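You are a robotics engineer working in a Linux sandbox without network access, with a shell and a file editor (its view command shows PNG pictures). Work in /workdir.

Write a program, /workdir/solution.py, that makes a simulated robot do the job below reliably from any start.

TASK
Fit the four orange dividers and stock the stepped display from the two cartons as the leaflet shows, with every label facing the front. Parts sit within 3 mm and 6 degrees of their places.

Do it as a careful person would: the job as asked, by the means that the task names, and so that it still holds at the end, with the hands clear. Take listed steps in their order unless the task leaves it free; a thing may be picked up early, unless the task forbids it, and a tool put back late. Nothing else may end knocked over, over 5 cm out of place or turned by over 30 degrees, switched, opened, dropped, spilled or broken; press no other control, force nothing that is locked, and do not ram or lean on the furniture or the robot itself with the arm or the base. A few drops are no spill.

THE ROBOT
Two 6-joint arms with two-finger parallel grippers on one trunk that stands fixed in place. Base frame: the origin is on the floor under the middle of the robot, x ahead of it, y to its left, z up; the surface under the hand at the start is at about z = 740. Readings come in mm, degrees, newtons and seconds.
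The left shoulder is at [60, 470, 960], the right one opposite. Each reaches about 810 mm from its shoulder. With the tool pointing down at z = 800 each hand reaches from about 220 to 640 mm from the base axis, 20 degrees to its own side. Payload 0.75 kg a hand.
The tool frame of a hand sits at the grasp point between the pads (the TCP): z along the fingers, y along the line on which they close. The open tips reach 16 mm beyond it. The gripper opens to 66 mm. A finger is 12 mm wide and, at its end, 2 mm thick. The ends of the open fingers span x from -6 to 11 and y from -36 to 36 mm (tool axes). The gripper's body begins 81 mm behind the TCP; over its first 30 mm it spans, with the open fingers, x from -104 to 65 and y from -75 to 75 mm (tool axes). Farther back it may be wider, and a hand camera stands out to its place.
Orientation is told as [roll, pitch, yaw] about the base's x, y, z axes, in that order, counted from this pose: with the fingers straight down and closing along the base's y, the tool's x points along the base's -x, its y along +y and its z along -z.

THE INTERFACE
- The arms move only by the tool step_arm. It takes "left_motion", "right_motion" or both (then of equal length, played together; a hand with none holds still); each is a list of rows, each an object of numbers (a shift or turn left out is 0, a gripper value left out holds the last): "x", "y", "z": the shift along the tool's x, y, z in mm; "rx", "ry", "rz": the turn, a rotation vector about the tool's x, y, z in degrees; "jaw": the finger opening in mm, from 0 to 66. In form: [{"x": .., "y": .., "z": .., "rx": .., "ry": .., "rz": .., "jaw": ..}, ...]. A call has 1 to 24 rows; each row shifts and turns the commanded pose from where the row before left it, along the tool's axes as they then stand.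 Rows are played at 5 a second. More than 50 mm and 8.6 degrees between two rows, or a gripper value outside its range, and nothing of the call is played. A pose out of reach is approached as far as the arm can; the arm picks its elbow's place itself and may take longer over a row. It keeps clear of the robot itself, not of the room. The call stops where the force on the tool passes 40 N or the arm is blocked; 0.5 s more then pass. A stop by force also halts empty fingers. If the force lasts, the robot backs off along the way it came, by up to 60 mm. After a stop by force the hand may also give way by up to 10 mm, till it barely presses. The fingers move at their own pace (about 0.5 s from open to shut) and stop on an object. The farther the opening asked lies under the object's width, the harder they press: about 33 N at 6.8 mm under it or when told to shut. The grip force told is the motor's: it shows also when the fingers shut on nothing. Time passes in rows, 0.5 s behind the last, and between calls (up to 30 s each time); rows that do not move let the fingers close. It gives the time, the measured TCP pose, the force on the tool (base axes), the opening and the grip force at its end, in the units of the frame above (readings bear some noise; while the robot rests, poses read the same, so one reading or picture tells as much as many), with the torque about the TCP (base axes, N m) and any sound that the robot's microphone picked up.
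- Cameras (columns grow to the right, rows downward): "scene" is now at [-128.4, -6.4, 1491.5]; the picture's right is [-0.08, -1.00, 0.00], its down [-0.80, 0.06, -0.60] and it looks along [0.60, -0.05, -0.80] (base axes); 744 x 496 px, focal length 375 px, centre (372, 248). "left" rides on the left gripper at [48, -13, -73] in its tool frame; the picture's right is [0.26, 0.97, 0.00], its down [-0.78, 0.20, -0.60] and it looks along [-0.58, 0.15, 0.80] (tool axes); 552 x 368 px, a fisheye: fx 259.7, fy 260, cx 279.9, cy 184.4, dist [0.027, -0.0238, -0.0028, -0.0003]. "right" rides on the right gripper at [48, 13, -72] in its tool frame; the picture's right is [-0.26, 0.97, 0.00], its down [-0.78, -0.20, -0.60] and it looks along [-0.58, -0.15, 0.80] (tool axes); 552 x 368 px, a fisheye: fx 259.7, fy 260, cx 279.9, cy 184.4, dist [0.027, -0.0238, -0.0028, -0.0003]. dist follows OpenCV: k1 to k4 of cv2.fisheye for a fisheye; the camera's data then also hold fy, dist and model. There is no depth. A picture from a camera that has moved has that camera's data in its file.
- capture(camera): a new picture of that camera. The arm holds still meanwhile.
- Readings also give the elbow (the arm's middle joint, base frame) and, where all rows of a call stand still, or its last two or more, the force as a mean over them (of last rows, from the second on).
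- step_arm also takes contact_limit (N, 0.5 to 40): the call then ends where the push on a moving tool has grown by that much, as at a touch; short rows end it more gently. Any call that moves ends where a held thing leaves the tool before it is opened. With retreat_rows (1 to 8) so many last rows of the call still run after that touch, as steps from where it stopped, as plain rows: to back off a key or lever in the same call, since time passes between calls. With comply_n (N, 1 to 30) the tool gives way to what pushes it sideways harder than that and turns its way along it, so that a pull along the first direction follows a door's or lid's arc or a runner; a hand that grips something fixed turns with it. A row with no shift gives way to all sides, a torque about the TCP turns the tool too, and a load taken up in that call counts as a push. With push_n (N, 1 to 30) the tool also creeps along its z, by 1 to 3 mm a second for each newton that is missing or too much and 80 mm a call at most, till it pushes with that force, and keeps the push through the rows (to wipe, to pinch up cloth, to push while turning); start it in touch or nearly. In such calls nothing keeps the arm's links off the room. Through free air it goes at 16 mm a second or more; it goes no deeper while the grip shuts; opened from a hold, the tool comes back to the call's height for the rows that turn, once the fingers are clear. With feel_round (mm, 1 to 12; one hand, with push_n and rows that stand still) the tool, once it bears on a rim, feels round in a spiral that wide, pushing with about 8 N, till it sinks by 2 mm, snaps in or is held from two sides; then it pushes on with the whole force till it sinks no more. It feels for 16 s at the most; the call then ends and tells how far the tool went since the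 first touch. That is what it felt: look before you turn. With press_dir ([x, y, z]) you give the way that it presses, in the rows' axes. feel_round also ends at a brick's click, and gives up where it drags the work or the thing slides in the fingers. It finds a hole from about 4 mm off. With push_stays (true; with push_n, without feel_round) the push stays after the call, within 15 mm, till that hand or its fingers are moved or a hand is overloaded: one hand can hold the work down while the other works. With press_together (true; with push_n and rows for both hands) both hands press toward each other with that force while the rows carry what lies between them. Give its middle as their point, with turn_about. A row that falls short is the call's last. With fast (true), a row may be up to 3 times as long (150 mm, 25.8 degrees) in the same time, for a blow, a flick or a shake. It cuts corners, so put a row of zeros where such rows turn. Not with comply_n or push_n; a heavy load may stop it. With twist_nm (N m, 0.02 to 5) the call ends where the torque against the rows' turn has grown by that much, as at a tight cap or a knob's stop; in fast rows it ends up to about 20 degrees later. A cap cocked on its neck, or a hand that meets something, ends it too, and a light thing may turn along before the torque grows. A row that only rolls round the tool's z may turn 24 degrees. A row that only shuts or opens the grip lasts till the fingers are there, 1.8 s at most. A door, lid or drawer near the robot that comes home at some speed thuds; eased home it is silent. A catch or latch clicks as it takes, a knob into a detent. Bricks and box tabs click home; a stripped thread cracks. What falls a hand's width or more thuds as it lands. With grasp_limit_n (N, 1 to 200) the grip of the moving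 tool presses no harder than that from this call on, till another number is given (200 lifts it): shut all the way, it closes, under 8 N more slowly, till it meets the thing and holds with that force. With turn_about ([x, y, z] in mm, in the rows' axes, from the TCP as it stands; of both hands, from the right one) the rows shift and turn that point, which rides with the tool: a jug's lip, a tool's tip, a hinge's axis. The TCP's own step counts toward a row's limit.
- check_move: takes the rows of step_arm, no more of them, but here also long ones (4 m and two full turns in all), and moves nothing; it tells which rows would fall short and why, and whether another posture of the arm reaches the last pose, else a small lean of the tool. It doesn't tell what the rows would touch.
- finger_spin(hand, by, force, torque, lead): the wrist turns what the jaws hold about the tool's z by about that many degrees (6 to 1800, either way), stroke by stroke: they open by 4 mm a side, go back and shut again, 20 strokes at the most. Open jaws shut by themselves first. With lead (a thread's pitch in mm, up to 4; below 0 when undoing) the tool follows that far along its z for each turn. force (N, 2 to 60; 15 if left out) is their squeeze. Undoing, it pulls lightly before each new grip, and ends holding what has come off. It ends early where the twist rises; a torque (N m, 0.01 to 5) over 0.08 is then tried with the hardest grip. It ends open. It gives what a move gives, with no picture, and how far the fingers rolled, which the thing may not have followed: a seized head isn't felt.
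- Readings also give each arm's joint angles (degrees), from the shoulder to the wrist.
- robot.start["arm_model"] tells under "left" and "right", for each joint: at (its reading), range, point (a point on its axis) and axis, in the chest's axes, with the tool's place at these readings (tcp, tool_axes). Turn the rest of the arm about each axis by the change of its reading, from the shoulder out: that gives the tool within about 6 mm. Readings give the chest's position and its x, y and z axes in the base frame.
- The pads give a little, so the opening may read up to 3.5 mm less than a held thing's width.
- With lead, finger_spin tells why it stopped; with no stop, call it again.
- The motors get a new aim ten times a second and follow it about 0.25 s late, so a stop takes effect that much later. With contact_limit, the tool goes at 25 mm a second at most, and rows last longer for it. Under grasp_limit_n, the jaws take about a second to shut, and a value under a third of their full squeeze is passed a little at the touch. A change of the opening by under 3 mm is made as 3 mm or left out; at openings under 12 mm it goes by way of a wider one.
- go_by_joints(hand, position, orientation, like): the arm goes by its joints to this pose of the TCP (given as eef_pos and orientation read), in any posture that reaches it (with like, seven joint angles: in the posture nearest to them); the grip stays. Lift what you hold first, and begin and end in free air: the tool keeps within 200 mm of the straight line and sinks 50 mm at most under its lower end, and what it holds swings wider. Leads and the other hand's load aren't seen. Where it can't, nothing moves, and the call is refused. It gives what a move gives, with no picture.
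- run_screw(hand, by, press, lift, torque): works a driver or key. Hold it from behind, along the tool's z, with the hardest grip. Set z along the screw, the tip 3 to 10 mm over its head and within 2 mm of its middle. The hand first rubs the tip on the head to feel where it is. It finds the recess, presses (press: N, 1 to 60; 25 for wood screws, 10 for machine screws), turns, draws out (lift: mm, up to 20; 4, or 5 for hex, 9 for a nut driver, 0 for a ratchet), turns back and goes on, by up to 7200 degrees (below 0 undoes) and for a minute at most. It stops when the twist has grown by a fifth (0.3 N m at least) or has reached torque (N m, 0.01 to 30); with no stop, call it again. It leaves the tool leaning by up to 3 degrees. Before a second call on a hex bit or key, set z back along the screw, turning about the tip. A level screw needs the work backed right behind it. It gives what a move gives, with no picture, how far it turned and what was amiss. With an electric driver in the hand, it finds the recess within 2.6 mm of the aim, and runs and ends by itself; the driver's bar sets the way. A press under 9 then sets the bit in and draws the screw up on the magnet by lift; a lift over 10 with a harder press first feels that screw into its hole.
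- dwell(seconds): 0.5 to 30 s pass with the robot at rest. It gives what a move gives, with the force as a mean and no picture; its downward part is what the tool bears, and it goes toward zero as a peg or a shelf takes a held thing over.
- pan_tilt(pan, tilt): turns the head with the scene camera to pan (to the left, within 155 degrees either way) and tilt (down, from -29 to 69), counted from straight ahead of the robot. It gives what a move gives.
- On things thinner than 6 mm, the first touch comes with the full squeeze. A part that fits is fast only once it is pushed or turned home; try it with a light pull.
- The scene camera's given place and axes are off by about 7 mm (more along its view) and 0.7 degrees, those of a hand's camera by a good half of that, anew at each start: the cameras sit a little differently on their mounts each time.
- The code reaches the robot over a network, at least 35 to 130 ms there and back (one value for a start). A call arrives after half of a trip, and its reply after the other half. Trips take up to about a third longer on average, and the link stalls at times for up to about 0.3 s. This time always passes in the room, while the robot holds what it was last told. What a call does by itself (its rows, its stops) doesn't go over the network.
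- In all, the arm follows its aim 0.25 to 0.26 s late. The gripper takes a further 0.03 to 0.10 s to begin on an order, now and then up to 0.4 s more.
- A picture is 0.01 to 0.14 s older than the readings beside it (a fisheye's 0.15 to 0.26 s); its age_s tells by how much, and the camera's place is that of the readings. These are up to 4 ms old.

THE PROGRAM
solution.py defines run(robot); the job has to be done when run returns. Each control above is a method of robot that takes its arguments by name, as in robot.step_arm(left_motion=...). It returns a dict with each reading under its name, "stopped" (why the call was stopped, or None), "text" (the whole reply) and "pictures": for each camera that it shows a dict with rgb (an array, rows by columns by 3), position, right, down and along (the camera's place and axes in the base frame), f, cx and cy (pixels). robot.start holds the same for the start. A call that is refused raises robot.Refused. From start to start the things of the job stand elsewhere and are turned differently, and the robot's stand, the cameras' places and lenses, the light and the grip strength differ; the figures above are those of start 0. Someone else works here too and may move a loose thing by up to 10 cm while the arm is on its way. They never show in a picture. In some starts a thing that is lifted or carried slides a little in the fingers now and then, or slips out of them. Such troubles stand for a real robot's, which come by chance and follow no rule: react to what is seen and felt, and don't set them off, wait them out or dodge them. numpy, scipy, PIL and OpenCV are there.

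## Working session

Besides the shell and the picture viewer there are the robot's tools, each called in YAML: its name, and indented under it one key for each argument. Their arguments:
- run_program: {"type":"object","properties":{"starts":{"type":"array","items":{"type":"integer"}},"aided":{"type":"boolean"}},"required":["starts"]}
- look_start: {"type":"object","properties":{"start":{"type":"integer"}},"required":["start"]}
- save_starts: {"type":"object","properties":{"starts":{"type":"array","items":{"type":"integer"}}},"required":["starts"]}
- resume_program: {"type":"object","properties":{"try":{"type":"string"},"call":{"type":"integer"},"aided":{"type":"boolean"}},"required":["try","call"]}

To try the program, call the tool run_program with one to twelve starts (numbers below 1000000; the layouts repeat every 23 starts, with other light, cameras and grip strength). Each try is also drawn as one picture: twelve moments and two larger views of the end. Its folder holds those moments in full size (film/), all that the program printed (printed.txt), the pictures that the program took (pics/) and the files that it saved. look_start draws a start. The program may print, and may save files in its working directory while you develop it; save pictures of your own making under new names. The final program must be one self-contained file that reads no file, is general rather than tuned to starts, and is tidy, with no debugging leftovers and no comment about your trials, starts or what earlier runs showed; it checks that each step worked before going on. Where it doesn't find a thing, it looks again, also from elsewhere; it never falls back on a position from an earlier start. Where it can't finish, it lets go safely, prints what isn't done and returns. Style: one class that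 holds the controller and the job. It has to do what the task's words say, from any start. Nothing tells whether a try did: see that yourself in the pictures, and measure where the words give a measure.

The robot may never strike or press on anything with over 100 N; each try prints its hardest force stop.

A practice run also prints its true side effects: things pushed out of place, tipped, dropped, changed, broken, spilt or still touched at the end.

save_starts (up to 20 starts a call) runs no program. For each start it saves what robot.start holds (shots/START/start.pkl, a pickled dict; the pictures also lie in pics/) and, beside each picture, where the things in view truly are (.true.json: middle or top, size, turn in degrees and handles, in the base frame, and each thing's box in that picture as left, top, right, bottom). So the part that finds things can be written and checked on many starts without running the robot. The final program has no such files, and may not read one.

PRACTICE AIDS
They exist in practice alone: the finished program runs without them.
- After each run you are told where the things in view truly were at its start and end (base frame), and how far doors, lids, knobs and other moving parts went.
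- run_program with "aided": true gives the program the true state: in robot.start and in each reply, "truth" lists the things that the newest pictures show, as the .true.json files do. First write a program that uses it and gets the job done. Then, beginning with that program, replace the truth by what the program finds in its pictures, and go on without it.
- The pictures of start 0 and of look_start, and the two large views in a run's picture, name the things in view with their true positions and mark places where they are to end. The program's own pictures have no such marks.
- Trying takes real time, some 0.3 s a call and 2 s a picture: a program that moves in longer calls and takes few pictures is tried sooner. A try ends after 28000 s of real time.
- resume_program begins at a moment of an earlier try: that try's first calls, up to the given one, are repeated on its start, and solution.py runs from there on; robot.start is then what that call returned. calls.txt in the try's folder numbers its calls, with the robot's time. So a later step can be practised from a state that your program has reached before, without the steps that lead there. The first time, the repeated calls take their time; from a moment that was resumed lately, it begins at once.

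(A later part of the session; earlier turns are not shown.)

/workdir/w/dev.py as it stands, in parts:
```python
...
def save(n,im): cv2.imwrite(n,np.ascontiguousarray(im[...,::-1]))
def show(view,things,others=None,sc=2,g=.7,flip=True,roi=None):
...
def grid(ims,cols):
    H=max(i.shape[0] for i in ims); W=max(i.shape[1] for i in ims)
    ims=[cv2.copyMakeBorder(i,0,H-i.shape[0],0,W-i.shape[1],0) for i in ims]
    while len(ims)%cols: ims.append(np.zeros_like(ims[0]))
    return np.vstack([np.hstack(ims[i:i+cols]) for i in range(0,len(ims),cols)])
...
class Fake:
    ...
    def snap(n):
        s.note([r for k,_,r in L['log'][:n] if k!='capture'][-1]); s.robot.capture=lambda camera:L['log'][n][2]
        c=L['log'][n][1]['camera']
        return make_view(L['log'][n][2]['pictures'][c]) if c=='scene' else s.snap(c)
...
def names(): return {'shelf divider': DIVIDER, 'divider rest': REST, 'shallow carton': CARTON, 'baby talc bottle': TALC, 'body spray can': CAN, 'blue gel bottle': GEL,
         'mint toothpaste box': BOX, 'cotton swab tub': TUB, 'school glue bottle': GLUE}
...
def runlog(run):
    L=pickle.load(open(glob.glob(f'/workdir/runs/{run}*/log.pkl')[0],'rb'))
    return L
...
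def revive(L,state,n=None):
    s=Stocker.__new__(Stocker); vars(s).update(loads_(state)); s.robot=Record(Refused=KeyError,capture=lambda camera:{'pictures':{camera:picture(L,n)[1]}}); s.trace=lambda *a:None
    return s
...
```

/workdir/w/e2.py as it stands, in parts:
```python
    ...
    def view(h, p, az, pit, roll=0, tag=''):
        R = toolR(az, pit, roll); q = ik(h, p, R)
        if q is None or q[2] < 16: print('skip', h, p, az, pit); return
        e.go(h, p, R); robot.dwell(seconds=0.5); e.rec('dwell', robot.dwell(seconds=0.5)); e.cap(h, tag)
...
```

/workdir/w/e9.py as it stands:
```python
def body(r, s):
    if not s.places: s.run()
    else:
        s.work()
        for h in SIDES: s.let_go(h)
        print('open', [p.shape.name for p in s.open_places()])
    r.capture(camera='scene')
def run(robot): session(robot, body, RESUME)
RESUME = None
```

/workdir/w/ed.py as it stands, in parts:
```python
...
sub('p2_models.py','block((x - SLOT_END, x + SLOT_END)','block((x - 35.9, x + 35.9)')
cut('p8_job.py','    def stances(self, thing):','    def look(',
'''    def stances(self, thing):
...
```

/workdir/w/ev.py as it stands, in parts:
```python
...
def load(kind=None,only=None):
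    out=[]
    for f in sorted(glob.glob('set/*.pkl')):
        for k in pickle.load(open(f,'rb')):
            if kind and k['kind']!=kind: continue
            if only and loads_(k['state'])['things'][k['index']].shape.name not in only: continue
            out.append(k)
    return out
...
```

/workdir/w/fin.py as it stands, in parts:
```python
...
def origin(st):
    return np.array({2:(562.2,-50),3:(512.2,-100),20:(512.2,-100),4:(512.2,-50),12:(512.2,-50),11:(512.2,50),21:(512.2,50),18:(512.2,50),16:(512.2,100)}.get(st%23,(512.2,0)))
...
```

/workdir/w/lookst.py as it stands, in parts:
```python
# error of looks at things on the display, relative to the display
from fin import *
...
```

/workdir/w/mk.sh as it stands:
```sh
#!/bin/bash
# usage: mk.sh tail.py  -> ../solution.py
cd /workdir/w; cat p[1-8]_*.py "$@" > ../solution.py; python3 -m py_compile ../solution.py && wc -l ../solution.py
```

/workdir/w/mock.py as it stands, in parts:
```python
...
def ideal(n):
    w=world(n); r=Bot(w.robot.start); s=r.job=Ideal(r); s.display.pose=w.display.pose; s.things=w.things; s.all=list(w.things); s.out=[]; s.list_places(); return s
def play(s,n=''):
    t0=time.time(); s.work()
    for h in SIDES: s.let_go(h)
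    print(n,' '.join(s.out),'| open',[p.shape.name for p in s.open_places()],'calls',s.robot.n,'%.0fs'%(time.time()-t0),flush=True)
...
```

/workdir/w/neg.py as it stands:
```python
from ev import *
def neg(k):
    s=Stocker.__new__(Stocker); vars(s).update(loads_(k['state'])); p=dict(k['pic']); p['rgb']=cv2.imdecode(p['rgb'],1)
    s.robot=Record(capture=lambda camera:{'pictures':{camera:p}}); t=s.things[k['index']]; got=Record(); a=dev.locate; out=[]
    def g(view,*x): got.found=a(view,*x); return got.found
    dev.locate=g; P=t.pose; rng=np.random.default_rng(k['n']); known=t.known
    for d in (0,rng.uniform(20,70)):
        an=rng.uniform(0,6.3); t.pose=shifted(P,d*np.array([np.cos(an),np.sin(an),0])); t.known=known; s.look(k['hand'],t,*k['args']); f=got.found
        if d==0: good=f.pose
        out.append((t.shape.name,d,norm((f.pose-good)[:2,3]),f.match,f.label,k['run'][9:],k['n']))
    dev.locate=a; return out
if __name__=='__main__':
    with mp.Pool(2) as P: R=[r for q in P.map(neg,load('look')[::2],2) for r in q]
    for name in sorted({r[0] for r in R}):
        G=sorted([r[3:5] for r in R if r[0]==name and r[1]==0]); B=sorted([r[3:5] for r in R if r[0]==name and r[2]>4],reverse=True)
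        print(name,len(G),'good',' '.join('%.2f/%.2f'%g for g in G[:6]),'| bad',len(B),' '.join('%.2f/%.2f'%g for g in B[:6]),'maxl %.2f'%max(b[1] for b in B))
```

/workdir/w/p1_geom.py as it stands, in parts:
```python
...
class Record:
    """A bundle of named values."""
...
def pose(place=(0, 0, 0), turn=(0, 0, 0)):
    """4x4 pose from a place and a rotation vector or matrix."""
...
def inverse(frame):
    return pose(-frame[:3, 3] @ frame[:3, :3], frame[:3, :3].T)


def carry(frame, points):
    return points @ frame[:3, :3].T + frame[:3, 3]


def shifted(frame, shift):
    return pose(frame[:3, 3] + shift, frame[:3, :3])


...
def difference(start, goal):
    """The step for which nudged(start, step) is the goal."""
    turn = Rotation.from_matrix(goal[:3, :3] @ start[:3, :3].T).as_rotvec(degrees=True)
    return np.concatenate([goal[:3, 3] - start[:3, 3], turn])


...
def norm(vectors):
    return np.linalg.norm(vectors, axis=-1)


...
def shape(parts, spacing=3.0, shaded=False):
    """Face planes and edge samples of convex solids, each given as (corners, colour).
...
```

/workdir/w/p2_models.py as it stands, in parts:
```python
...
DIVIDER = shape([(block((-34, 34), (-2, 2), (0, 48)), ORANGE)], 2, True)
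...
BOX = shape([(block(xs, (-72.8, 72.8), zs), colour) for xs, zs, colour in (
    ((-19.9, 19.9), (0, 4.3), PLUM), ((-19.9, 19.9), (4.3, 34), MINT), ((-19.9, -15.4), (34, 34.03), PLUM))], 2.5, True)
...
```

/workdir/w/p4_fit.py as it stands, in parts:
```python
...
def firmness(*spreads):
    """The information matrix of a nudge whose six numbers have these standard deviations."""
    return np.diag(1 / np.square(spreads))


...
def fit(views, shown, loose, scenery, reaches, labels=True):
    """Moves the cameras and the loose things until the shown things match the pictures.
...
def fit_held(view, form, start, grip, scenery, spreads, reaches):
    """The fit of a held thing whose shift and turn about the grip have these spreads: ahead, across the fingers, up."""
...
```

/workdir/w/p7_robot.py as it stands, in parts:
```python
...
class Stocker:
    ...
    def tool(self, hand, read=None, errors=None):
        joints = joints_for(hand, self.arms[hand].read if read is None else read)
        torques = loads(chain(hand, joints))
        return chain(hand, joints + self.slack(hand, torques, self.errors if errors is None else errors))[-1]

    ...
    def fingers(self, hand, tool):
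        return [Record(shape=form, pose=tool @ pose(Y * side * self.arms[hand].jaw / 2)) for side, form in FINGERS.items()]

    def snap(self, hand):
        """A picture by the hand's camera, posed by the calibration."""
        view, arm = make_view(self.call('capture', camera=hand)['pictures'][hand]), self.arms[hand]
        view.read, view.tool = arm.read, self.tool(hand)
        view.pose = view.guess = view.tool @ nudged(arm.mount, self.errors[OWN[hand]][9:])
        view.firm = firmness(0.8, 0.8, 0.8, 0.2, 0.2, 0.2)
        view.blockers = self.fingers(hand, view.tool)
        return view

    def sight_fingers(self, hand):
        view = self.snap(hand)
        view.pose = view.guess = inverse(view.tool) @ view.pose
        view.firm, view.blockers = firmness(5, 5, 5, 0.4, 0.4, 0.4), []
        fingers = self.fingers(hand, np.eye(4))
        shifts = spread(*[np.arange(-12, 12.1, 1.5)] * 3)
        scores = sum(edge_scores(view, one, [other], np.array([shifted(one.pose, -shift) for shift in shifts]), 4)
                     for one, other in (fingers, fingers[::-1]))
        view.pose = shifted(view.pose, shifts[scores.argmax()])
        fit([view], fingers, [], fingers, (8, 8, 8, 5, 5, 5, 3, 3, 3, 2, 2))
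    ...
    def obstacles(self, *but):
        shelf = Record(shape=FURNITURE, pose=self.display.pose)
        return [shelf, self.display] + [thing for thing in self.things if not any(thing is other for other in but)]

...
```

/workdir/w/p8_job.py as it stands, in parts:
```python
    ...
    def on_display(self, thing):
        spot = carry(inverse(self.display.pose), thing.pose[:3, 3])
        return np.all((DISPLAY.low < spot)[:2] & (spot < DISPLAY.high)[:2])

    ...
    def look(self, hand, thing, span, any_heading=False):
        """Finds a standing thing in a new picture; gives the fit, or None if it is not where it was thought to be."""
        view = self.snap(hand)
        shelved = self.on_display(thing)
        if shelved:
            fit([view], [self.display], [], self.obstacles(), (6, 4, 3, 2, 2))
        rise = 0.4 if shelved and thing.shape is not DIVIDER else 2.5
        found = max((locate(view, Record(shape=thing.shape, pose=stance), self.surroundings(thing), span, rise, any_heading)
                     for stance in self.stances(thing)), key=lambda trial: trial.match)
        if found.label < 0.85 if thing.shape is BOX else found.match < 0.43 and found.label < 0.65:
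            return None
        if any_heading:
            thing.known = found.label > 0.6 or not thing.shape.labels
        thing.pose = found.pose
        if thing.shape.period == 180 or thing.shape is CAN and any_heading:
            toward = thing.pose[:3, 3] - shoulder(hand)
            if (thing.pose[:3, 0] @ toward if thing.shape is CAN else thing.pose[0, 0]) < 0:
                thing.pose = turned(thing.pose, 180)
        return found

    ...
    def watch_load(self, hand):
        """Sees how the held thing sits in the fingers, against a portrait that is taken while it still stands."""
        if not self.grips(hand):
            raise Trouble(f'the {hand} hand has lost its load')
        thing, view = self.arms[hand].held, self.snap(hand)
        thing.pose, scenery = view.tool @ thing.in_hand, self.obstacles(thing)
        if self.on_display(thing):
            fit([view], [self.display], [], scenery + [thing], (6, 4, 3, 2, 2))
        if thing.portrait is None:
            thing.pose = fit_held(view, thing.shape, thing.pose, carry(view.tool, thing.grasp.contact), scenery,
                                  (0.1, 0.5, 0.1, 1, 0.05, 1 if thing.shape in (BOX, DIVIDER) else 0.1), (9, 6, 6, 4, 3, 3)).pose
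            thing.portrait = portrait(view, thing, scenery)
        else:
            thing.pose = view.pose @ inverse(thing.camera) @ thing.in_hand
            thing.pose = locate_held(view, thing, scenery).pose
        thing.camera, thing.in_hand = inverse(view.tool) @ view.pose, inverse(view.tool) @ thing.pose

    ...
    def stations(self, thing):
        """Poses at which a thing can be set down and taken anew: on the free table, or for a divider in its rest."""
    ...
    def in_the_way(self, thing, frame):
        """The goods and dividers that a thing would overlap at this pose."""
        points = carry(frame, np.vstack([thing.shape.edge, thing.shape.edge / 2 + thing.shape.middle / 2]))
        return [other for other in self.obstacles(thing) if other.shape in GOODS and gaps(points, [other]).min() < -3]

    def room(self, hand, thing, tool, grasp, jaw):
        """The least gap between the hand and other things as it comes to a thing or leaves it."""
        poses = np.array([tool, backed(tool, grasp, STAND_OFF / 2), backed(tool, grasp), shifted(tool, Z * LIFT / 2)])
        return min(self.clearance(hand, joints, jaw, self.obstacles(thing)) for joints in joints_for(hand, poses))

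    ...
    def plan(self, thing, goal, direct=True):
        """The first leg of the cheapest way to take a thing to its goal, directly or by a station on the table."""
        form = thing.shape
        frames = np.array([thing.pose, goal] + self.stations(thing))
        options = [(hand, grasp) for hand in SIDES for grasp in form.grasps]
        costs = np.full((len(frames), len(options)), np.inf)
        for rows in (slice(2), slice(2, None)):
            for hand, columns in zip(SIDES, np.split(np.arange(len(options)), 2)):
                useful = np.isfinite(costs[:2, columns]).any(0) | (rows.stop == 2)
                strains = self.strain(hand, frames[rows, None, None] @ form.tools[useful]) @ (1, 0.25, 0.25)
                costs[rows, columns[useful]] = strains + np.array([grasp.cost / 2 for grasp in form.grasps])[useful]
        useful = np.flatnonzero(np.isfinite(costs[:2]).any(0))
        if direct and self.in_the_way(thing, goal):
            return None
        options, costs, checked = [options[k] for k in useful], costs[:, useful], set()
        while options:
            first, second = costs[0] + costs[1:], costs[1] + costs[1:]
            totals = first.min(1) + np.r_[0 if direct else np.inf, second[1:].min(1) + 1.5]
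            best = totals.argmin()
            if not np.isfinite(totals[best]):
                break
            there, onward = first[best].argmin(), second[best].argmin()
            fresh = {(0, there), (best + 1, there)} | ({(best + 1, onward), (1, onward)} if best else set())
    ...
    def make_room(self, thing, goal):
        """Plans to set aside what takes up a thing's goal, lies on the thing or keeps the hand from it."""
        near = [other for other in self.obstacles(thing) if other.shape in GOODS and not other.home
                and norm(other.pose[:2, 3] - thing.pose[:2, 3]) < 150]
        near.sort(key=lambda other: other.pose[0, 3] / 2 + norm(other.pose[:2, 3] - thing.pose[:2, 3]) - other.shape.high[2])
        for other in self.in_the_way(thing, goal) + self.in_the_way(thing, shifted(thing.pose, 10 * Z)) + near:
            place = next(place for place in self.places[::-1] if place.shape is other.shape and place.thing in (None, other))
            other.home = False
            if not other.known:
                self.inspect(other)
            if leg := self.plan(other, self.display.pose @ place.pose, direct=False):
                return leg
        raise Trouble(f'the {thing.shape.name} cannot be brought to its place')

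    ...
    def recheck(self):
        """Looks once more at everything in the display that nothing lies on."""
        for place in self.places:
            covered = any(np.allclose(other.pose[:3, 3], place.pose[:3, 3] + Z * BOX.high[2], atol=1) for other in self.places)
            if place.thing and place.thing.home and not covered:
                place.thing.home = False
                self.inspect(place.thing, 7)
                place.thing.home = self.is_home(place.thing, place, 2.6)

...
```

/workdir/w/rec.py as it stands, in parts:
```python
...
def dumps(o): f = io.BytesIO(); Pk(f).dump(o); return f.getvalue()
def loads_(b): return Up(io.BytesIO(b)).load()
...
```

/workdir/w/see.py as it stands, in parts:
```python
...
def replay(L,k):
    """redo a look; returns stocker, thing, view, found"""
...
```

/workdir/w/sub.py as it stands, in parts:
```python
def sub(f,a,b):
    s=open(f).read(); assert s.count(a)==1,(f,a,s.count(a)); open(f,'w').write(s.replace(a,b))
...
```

View /workdir/w/a.png

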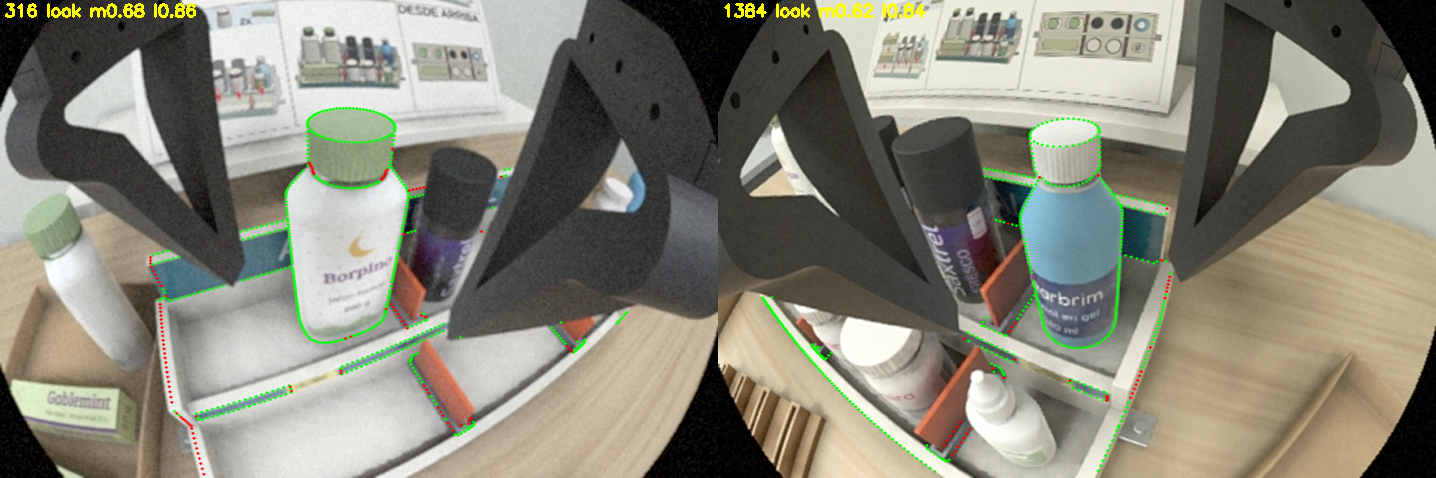

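```bash
cd /workdir/w; export OMP_NUM_THREADS=1 OPENBLAS_NUM_THREADS=1; cat > t.py <<'E'
from see import *
ims=[]
for run,n,roi in (('022_start37',316,(90,170,290,368)),('023_start25',1384,(200,120,400,318))):
    L=runlog(run); k=[k for k in L['looks'] if k['n']==n][0]; s,t,got=replay(L,k); v=got.view
    print(difference(v.guess,v.pose),np.sqrt(np.diag(v.doubt)),s.display.match, 'at thing',(carry(v.pose@inverse(v.guess),t.pose[:3,3])-t.pose[:3,3]))
    im=show(v,[s.display],s.obstacles()+v.blockers,3.5); x0,y0,x1,y1=[int(a*3.5) for a in roi]; ims.append(im[y0:y1,x0:x1])
save('a.png',grid(ims,2))
E
python3 t.py
```

```text
[-0.23 -0.05  0.77  0.04 -0.03 -0.23] [0.53 0.69 0.5  0.13 0.13 0.1 ] 0.4593658102107261 at thing [-0.39 -0.46  0.8 ]
[-0.54 -0.2   0.93  0.01 -0.03 -0.1 ] [0.5  0.56 0.42 0.13 0.14 0.1 ] 0.4246121112389646 at thing [-0.34 -0.36  1.  ]
```

View /workdir/w/a.png

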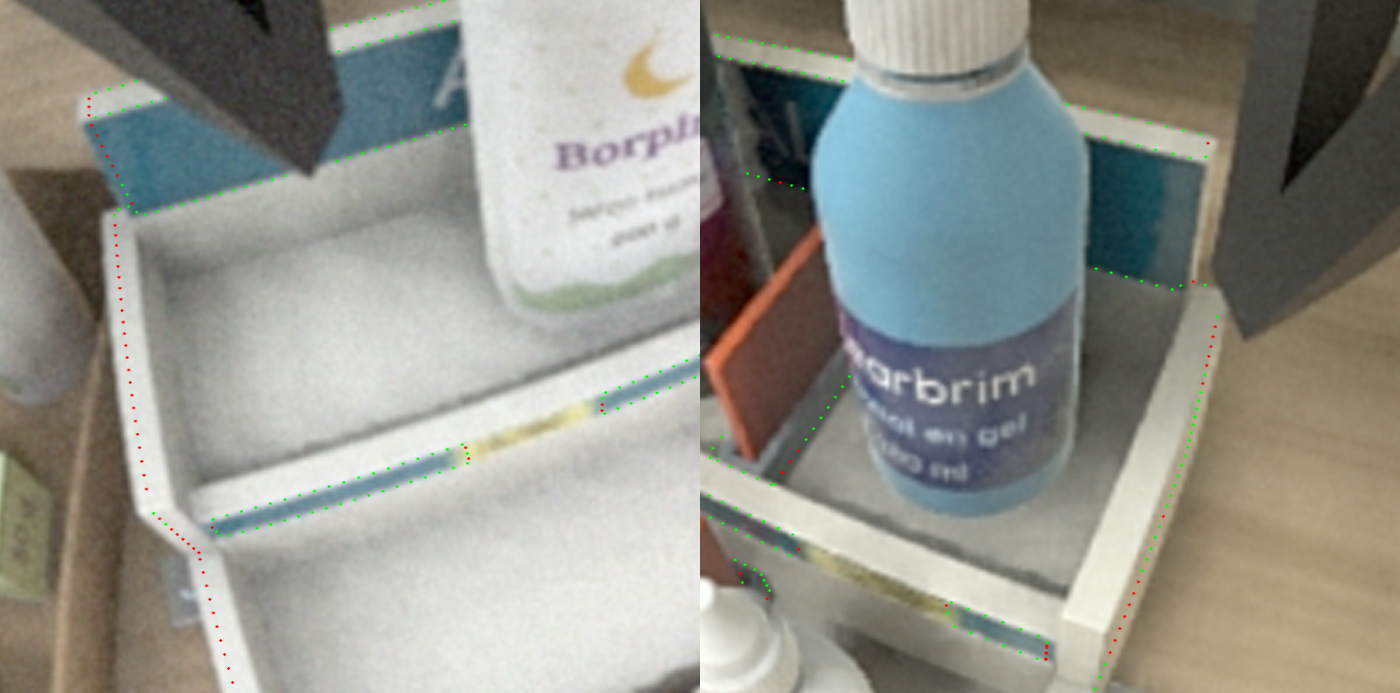

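```bash
cd /workdir/w; export OMP_NUM_THREADS=1 OPENBLAS_NUM_THREADS=1; cat > reg.py <<'E'
from fin import *
import multiprocessing as mp
def collect():
  out=[]
  for d in sorted(glob.glob('../runs/02[23]*')):
    L=pickle.load(open(d+'/log.pkl','rb')); b=L['base']; st=int(d.split('start')[1]); K=L['looks']
    for k,nx in zip(K,K[1:]+[None]):
        if k['kind']!='look': continue
        s=revive(L,k['state'],k['n']); t=s.things[k['index']]
        if not s.on_display(Record(pose=k['after'])) or np.allclose(t.pose,k['after']) or t.shape is DIVIDER: continue
        mid=carry(k['after'],Z*t.shape.high[2]/2); est=carry(inverse(s.display.pose),mid); tr=[x for x in L['log'][k['n']-b][2].get('truth') or [] if names().get(x['name']) is t.shape]
        if not tr: continue
        x=min(tr,key=lambda x:norm(x['centre']-np.r_[origin(st),740]-est))
        v=s.snap(k['hand']); fit([v],[s.display],[],s.obstacles(),(6,4,3,2,2)); S=loads_(k['state']); S['sightings']=[]
        out.append(dict(st=st,n=k['n'],name=t.shape.name,pre=bool(nx and nx['kind']=='held'),hand=k['hand'],state=dumps(S),pic=L['log'][k['n']-b][2]['pictures'][k['hand']],incam=carry(inverse(v.pose),mid),true=x['centre']-np.r_[origin(st),740]))
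  pickle.dump(out,open('reg.pkl','wb'))
if not os.path.exists('reg.pkl'): collect()
def one(a):
    k,variants=a; s=Stocker.__new__(Stocker); vars(s).update(loads_(k['state'])); p=dict(k['pic']); p['rgb']=cv2.imdecode(p['rgb'],1)
    s.robot=Record(Refused=KeyError,capture=lambda camera:{'pictures':{camera:p}}); v=s.snap(k['hand']); g=v.guess; out=[]
    for sd,sr,starts,reaches in variants:
        best=[]; t0=time.time()
        for y in starts:
            v.guess=g; v.pose=shifted(g,Y*y); v.firm=firmness(sd,sd,sd,sr,sr,sr); fit([v],[s.display],[],s.obstacles(),reaches); best.append((s.display.match,v.pose))
        m,P=max(best,key=lambda b:b[0]); out.append([*(k['true']-carry(inverse(s.display.pose)@P,k['incam']))[:2],m,time.time()-t0])
    return out
if __name__=='__main__':
    K=[k for k in pickle.load(open('reg.pkl','rb')) if not k['pre'] or len(sys.argv)>2]; V=eval(sys.argv[1])
    with mp.Pool(2) as P: R=np.array(P.map(one,[(k,V) for k in K],4))
    nm=np.array([k['name'] for k in K])
    for i,v in enumerate(V):
        E=R[:,i,:2].copy()
        for n in set(nm): E[nm==n]-=np.median(E[nm==n],0)
        o=np.argsort(-norm(E))[:4]; print(v,'mean',R[:,i,:2].mean(0),'sd',E.std(0).round(3),'match %.3f t %.2f'%(R[:,i,2].mean(),R[:,i,3].mean()),[(K[j]['st'],K[j]['n'],K[j]['name'][:3],E[j].round(1).tolist()) for j in o])
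E
time python3 reg.py "[(.8,.2,(0,),(6,4,3,2,2)),(1.5,.3,(0,),(6,4,3,2,2)),(1.5,.3,(0,),(8,8,6,4,3,2,2)),(3,.5,(0,),(8,8,6,4,3,2,2)),(1.5,.3,(0,-3,3),(6,4,3,2,2))]"
```

```text
(0.8, 0.2, (0,), (6, 4, 3, 2, 2)) mean [0.54 0.15] sd [0.3  0.41] match 0.695 t 0.23 [(37, 316, 'tal', [-0.0, -3.6]), (25, 1384, 'gel', [0.3, 2.4]), (44, 372, 'gel', [-0.1, 1.1]), (36, 449, 'gel', [-0.6, 0.8])]
(1.5, 0.3, (0,), (6, 4, 3, 2, 2)) mean [0.57 0.13] sd [0.3  0.37] match 0.711 t 0.23 [(25, 1384, 'gel', [0.5, 2.7]), (37, 316, 'tal', [0.2, -1.1]), (36, 666, 'tal', [0.6, -0.8]), (36, 662, 'can', [0.7, 0.6])]
(1.5, 0.3, (0,), (8, 8, 6, 4, 3, 2, 2)) mean [0.57 0.13] sd [0.3  0.34] match 0.715 t 0.30 [(36, 666, 'tal', [0.6, -0.8]), (33, 847, 'tal', [0.8, -0.5]), (30, 665, 'tal', [-0.4, -0.9]), (36, 322, 'tal', [0.6, -0.7])]
(3, 0.5, (0,), (8, 8, 6, 4, 3, 2, 2)) mean [0.57 0.11] sd [0.31 0.34] match 0.721 t 0.30 [(30, 665, 'tal', [-0.4, -0.9]), (36, 666, 'tal', [0.5, -0.8]), (33, 847, 'tal', [0.8, -0.5]), (36, 662, 'can', [0.7, 0.7])]
(1.5, 0.3, (0, -3, 3), (6, 4, 3, 2, 2)) mean [0.57 0.12] sd [0.3  0.34] match 0.715 t 0.70 [(36, 662, 'can', [0.7, 0.7]), (36, 666, 'tal', [0.6, -0.8]), (33, 847, 'tal', [0.8, -0.5]), (30, 665, 'tal', [-0.4, -0.9])]
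real	7m55.781s
user	13m33.917s
sys	0m2.855s
```

```bash
cd /workdir/w; export OMP_NUM_THREADS=1 OPENBLAS_NUM_THREADS=1; cat > reg2.py <<'E'
from fin import *
import multiprocessing as mp
V=[(.8,.2,(6,4,3,2,2)),(1.5,.3,(8,8,6,4,3,2,2))]
def run(d):
    L=pickle.load(open(d+'/log.pkl','rb')); b=L['base']; st=int(d.split('start')[1]); K=L['looks']; out=[]
    for k,nx in zip(K,K[1:]+[None]):
        if k['kind']!='held' or nx and nx['kind']=='held' and not k['args'][0]: continue
        s=revive(L,k['state'],k['n']); t=s.things[k['index']]
        if not s.on_display(Record(pose=k['after'])): continue
        mid=carry(k['after'],Z*t.shape.high[2]/2); est=carry(inverse(s.display.pose),mid); tr=[x for x in L['log'][k['n']-b][2].get('truth') or [] if names().get(x['name']) is t.shape]
        if not tr: continue
        x=min(tr,key=lambda x:norm(x['centre']-np.r_[origin(st),740]-est)); v=s.snap(k['hand']); t.pose=v.tool@t.in_hand; P=[]
        for sd,sr,re in V:
            v.pose=v.guess; v.firm=firmness(sd,sd,sd,sr,sr,sr); fit([v],[s.display],[],s.obstacles(t)+[t],re); P.append((v.pose,s.display.match))
        out.append((t.shape.name,k['args'][0],st,k['n'],[[*(x['centre']-np.r_[origin(st),740]-carry(inverse(s.display.pose)@p@inverse(P[0][0]),mid))[:2],m] for p,m in P]))
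    return out
if __name__=='__main__':
    with mp.Pool(2) as P: K=[r for q in P.map(run,sorted(glob.glob('../runs/02[23]*')),1) for r in q]
    pickle.dump(K,open('reg2.pkl','wb'))
    for first in (True,False):
      G=[k for k in K if k[1]==first]; R=np.array([k[4] for k in G]); nm=np.array([k[0] for k in G])
      for i,v in enumerate(V):
        E=R[:,i,:2].copy()
        for n in set(nm): E[nm==n]-=np.median(E[nm==n],0)
        print(first,len(G),v,'sd',E.std(0).round(3),'mad',abs(E).mean(0).round(3),'match %.3f'%R[:,i,2].mean())
      D=R[:,1,:2]-R[:,0,:2]; print([(G[j][0][:3],G[j][2],G[j][3],R[j].round(1).tolist()) for j in np.argsort(-norm(D))[:5]])
E
time python3 reg2.py
```

```text
True 115 (0.8, 0.2, (6, 4, 3, 2, 2)) sd [0.62 0.57] mad [0.48 0.42] match 0.476
True 115 (1.5, 0.3, (8, 8, 6, 4, 3, 2, 2)) sd [0.54 0.64] mad [0.42 0.46] match 0.617
[('gel', 42, 452, [[1.3, 2.3, 0.1], [1.3, 0.0, 0.4]]), ('gel', 36, 438, [[0.9, 2.3, 0.0], [0.7, 0.3, 0.4]]), ('too', 25, 1189, [[2.3, 0.7, 0.1], [0.4, 0.3, 0.7]]), ('glu', 25, 1344, [[1.1, 1.3, 0.2], [1.4, -0.6, 0.6]]), ('too', 25, 1148, [[2.7, 0.7, 0.1], [0.7, 0.6, 0.5]])]
False 324 (0.8, 0.2, (6, 4, 3, 2, 2)) sd [0.84 0.93] mad [0.57 0.68] match 0.510
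False 324 (1.5, 0.3, (8, 8, 6, 4, 3, 2, 2)) sd [0.78 0.94] mad [0.52 0.64] match 0.616
[('gel', 44, 368, [[1.1, 2.5, 0.2], [1.0, 0.0, 0.6]]), ('gel', 36, 462, [[0.5, 2.4, 0.0], [0.3, 0.1, 0.4]]), ('gel', 44, 353, [[1.1, 2.7, 0.3], [1.1, 0.5, 0.6]]), ('gel', 42, 440, [[0.7, 1.9, 0.1], [0.5, -0.3, 0.6]]), ('gel', 42, 457, [[0.9, 2.2, 0.1], [0.8, 0.1, 0.5]])]
real	1m19.266s
user	2m25.976s
sys	0m4.184s
```

```bash
cd /workdir/w; export OMP_NUM_THREADS=1 OPENBLAS_NUM_THREADS=1; sed -i 's/^V=.*/V=[(.8,.2,(6,4,3,2,2)),(1.5,.3,(8,8,6,4,3,2,2)),(2,.5,(8,8,6,4,3,2,2)),(2,.5,(12,12,8,8,6,4,3,2,2)),(3,.8,(12,12,8,8,6,4,3,2,2))]/' reg2.py; sed -i "s/'match %.3f'%R\[:,i,2\].mean())/'match %.3f'%R[:,i,2].mean(),'low',(R[:,i,2]<.35).sum(),(R[:,i,2]<.2).sum())/; s/D=R\[:,1,:2\]-R\[:,0,:2\]/D=R[:,3,:2]-R[:,1,:2]/" reg2.py; time python3 reg2.py
```

```text
True 115 (0.8, 0.2, (6, 4, 3, 2, 2)) sd [0.62 0.57] mad [0.48 0.42] match 0.476 low 32 22
True 115 (1.5, 0.3, (8, 8, 6, 4, 3, 2, 2)) sd [0.54 0.64] mad [0.42 0.46] match 0.617 low 6 3
True 115 (2, 0.5, (8, 8, 6, 4, 3, 2, 2)) sd [0.55 0.66] mad [0.42 0.46] match 0.634 low 3 1
True 115 (2, 0.5, (12, 12, 8, 8, 6, 4, 3, 2, 2)) sd [0.56 0.65] mad [0.43 0.45] match 0.642 low 1 0
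True 115 (3, 0.8, (12, 12, 8, 8, 6, 4, 3, 2, 2)) sd [0.56 0.67] mad [0.43 0.46] match 0.646 low 1 0
[('gel', 42, 469, [[0.7, 2.0, 0.1], [0.7, 1.9, 0.1], [0.8, 1.1, 0.2], [-0.1, -0.2, 0.6], [-0.3, -0.2, 0.6]]), ('div', 35, 198, [[0.8, 1.3, 0.5], [0.8, 1.1, 0.5], [0.4, 3.3, 0.5], [0.4, 3.3, 0.5], [0.4, 3.3, 0.5]]), ('div', 35, 177, [[0.5, 1.0, 0.5], [0.6, 0.8, 0.5], [0.2, 2.9, 0.5], [0.2, 2.9, 0.5], [0.2, 2.9, 0.5]]), ('div', 35, 130, [[-0.1, 1.1, 0.5], [-0.0, 0.8, 0.5], [-0.3, 2.8, 0.5], [-0.3, 2.9, 0.5], [-0.3, 2.8, 0.5]]), ('tal', 33, 420, [[1.2, -2.4, 0.1], [0.7, -2.2, 0.2], [0.8, -0.3, 0.5], [0.8, -0.3, 0.5], [0.7, -0.3, 0.5]])]
False 324 (0.8, 0.2, (6, 4, 3, 2, 2)) sd [0.84 0.93] mad [0.57 0.68] match 0.510 low 67 37
False 324 (1.5, 0.3, (8, 8, 6, 4, 3, 2, 2)) sd [0.78 0.94] mad [0.52 0.64] match 0.616 low 13 6
False 324 (2, 0.5, (8, 8, 6, 4, 3, 2, 2)) sd [0.79 0.97] mad [0.52 0.66] match 0.633 low 8 4
False 324 (2, 0.5, (12, 12, 8, 8, 6, 4, 3, 2, 2)) sd [0.79 0.93] mad [0.52 0.62] match 0.637 low 7 4
False 324 (3, 0.8, (12, 12, 8, 8, 6, 4, 3, 2, 2)) sd [0.79 0.94] mad [0.52 0.64] match 0.642 low 7 3
[('can', 31, 355, [[1.2, 2.4, 0.5], [1.0, 2.5, 0.5], [0.9, 2.5, 0.5], [1.3, 0.2, 0.6], [1.3, 0.2, 0.6]]), ('gel', 42, 475, [[0.7, 1.7, 0.1], [0.7, 1.7, 0.1], [0.2, -0.4, 0.6], [0.1, -0.4, 0.6], [0.0, -0.4, 0.7]]), ('can', 36, 351, [[1.6, 2.0, 0.6], [1.6, 2.0, 0.6], [1.6, 0.1, 0.7], [1.7, -0.2, 0.7], [1.8, -0.4, 0.7]]), ('div', 34, 93, [[-0.8, 0.8, 0.4], [-0.8, 0.3, 0.4], [-1.0, 2.3, 0.5], [-1.0, 2.3, 0.5], [-1.0, 2.3, 0.5]]), ('can', 34, 295, [[1.3, -0.9, 0.6], [1.3, -0.9, 0.6], [1.4, -3.0, 0.7], [1.4, -3.0, 0.7], [1.3, -3.1, 0.7]])]
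real	3m47.485s
user	6m58.080s
sys	0m9.396s
```

```bash
cd /workdir/w; export OMP_NUM_THREADS=1 OPENBLAS_NUM_THREADS=1; cat > t.py <<'E'
from fin import *
ims=[]
for run,n in (('022_start35',130),('022_start34',295)):
    L=runlog(run); k=[k for k in L['looks'] if k['n']==n][0]; s=revive(L,k['state'],n); t=s.things[k['index']]; v=s.snap(k['hand']); t.pose=v.tool@t.in_hand
    for sd,sr,re in [(1.5,.3,(8,8,6,4,3,2,2)),(2,.5,(12,12,8,8,6,4,3,2,2))]:
        v.pose=v.guess; v.firm=firmness(sd,sd,sd,sr,sr,sr); fit([v],[s.display],[],s.obstacles(t)+[t],re); print(n,difference(v.guess,v.pose),s.display.match)
        ims.append(show(v,[s.display],s.obstacles()+v.blockers,1.5))
save('a.png',grid(ims,2))
E
python3 t.py
```

```text
130 [-0.29  0.98 -0.3   0.1   0.    0.11] 0.4841766449392773
130 [-0.13 -1.81 -0.75  0.38 -0.08  0.41] 0.47880517941032075
295 [-0.66 -0.49 -0.54 -0.18  0.09 -0.22] 0.6211029861667223
295 [-0.61  1.76 -0.26 -0.28  0.19 -0.28] 0.6523619403519703
```

View /workdir/w/a.png

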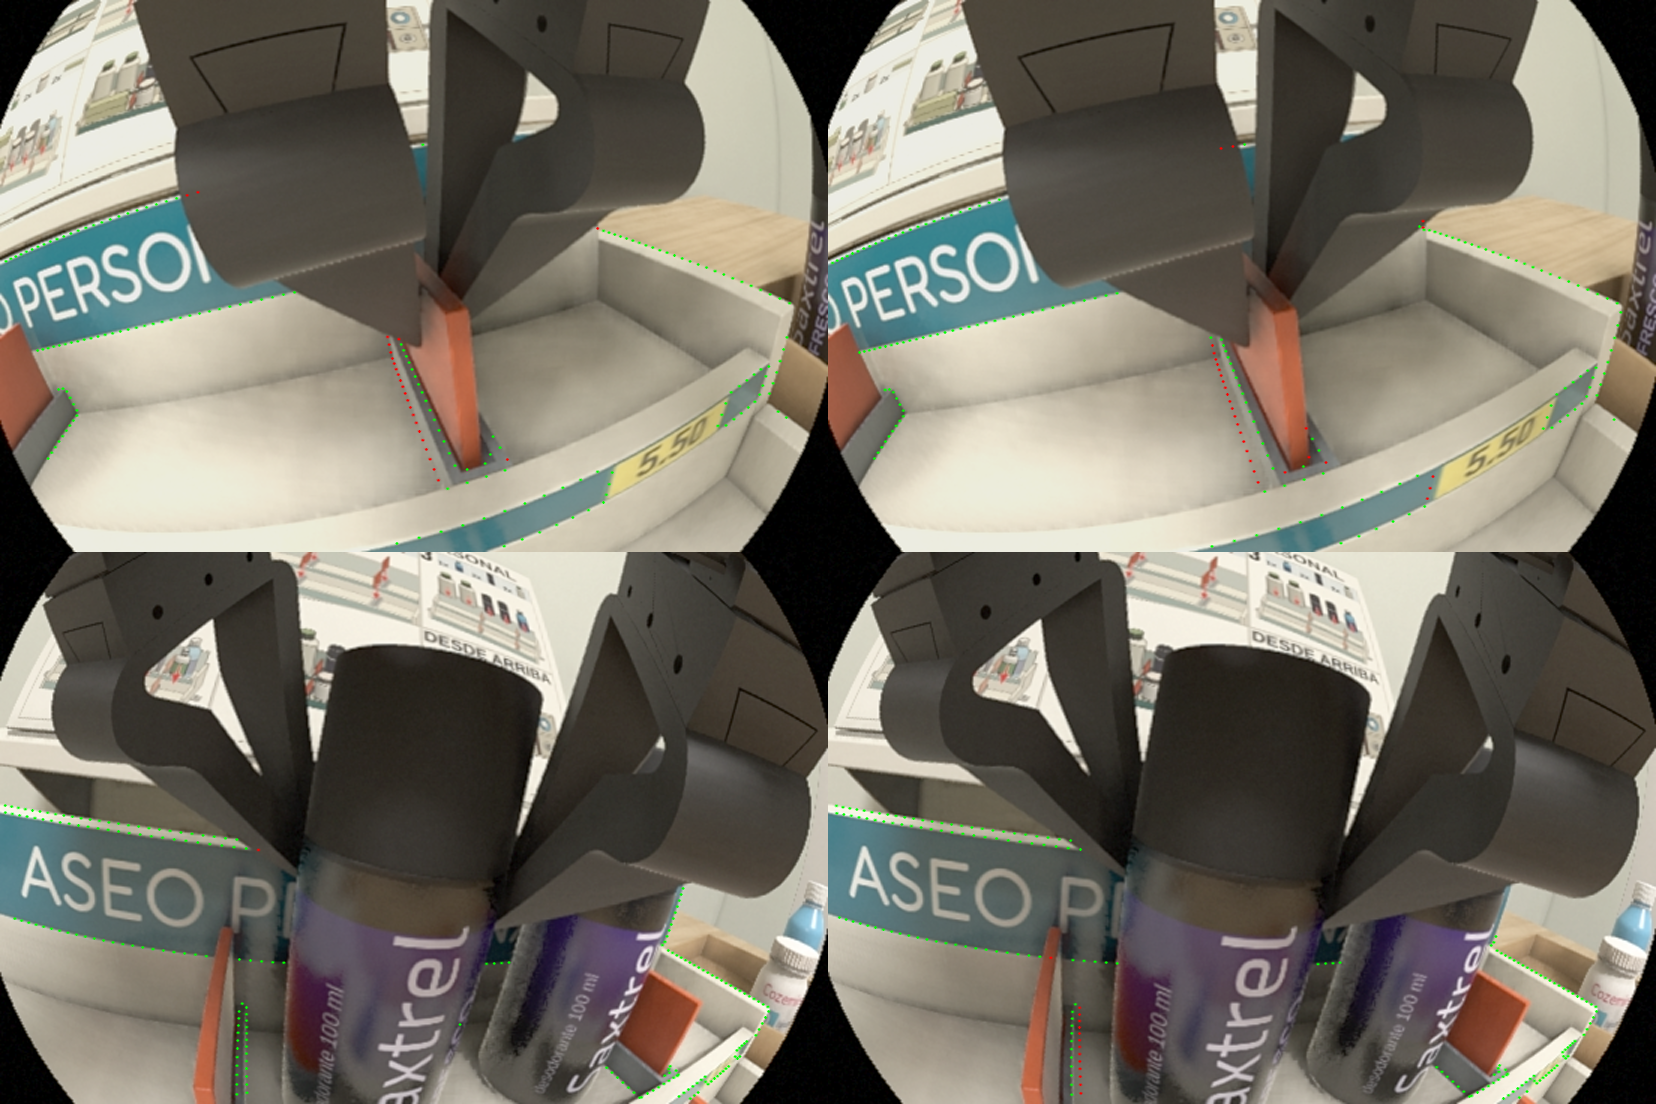

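```bash
cd /workdir/w; export OMP_NUM_THREADS=1 OPENBLAS_NUM_THREADS=1; mkdir -p bak24; cp p[1-8]_*.py bak24/; cat sub.py; cat > t.py <<'E'
from sub import *
sub('p7_robot.py',"""        view.firm = firmness(0.8, 0.8, 0.8, 0.2, 0.2, 0.2)
        view.blockers = self.fingers(hand, view.tool)
        return view
""","""        view.blockers = self.fingers(hand, view.tool)
        return view

    def register(self, view, scenery):
        \"\"\"Corrects a picture's pose by the display in it; a large correction has to match clearly better.\"\"\"
        trials = []
        for shift, turn, wide, bonus in ((1.5, 0.3, (), 0.06), (2, 0.5, (12, 12), 0)):
            view.pose, view.firm = view.guess, firmness(*[shift] * 3, *[turn] * 3)
            fit([view], [self.display], [], scenery, wide + (8, 8, 6, 4, 3, 2, 2))
            trials.append((self.display.match + bonus, view.pose))
        view.pose = max(trials, key=lambda trial: trial[0])[1]
""")
sub('p8_job.py',"fit([view], [self.display], [], self.obstacles(), (6, 4, 3, 2, 2))","self.register(view, self.obstacles())")
sub('p8_job.py',"fit([view], [self.display], [], scenery + [thing], (6, 4, 3, 2, 2))","self.register(view, scenery + [thing])")
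sub('p8_job.py',"""            thing.pose = fit_held(view, thing.shape, thing.pose, carry(view.tool, thing.grasp.contact), scenery,
                                  (0.1, 0.5, 0.1, 1, 0.05, 1 if thing.shape in (BOX, DIVIDER) else 0.1), (9, 6, 6, 4, 3, 3)).pose
""","""            spreads = (0.1, 0.5, 0.1, 1, 0.05, 1 if thing.shape is DIVIDER else 0.1)
            thing.pose = fit_held(view, thing.shape, thing.pose, carry(view.tool, thing.grasp.contact), scenery,
                                  (0.1, 1, 1, 4, 0.05, 2) if thing.shape is BOX else spreads, (9, 6, 6, 4, 3, 3)).pose
""")
sub('p8_job.py',"""        if found.label < 0.85 if thing.shape is BOX else found.match < 0.43 and found.label < 0.65:
            return None
""","""        least_label, least_match = (0.85, 1.5 - found.label) if thing.shape is BOX else (0.65, 0.43)
        if found.label < least_label and found.match < least_match:
            return None
""")
sub('p8_job.py',"""        \"\"\"Looks once more at everything in the display that nothing lies on.\"\"\"
        for place in self.places:
            covered = any(np.allclose(other.pose[:3, 3], place.pose[:3, 3] + Z * BOX.high[2], atol=1) for other in self.places)
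            if place.thing and place.thing.home and not covered:
""","""        \"\"\"Looks once more at everything in the display.\"\"\"
        for place in self.places:
            if place.thing and place.thing.home:
""")
sub('p8_job.py',"""        form = thing.shape
        frames = np.array([thing.pose, goal] + self.stations(thing))
""","""        if self.lying_on(thing) or direct and self.in_the_way(thing, goal):
            return None
        form = thing.shape
        frames = np.array([thing.pose, goal] + self.stations(thing))
""")
sub('p8_job.py',"""        if direct and self.in_the_way(thing, goal):
            return None
        options, costs, checked""","""        options, costs, checked""")
sub('p8_job.py',"self.in_the_way(thing, shifted(thing.pose, 10 * Z)) + near","self.lying_on(thing) + near")
sub('p8_job.py',"""    def room(self, hand""","""    def lying_on(self, thing):
        above = self.in_the_way(thing, shifted(thing.pose, 10 * Z))
        return [other for other in above if other.pose[2, 3] > thing.pose[2, 3] + 20]

    def room(self, hand""")
E
python3 t.py; time python3 neg.py 2>&1 | cut -c1-220 | grep tooth
```

```text
def sub(f,a,b):
    s=open(f).read(); assert s.count(a)==1,(f,a,s.count(a)); open(f,'w').write(s.replace(a,b))
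def cut(f,a,b,new):
    s=open(f).read(); i=s.index(a); j=s.index(b,i) if b else len(s); open(f,'w').write(s[:i]+new+s[j:])
toothpaste 49 good 0.64/0.94 0.70/0.96 0.70/0.88 0.72/0.96 0.74/0.95 0.74/0.95 | bad 49 0.71/0.48 0.70/0.71 0.68/0.43 0.67/0.76 0.63/0.45 0.59/0.53 maxl 0.76
real	8m33.359s
user	16m35.954s
sys	0m16.915s
```

```bash
cd /workdir/w; export OMP_NUM_THREADS=1 OPENBLAS_NUM_THREADS=1; cat > t.py <<'E'
from mock import *
n=int(sys.argv[1]); s=ideal(n); play(s,n); s.out=[]
low=[p for p in s.places if p.shape is BOX][0].thing; low.pose=shifted(low.pose,3*X); play(s,n)
E
python3 t.py 0 & python3 t.py 2; wait
```

```text
2 div:r56 div:r45 div:r53 div:r24 tal:l66 can:r24> can:r60 tal:l53 can:r24> can:r45 gel:r35 too:l24> too:l28 too:l12> too:l28 tub:r35 tub:r24 glu:r24 | open [] calls 319 39s
2 too:l28> too:l28 too:l28 | open [] calls 418 9s
0 div:l53 div:r35 div:l35 div:r24 can:r24> can:r53 tal:l45 can:r45 tal:l35 gel:r35 too:l14 too:l12> too:l18 tub:r35 tub:r24 glu:r24 | open [] calls 298 48s
0 too:l18> too:l14 too:l18 | open [] calls 399 14s
```

```bash
cd /workdir/w; ./mk.sh rec.py e9.py; rm -rf set/017*
```

```text
1973 ../solution.py
```

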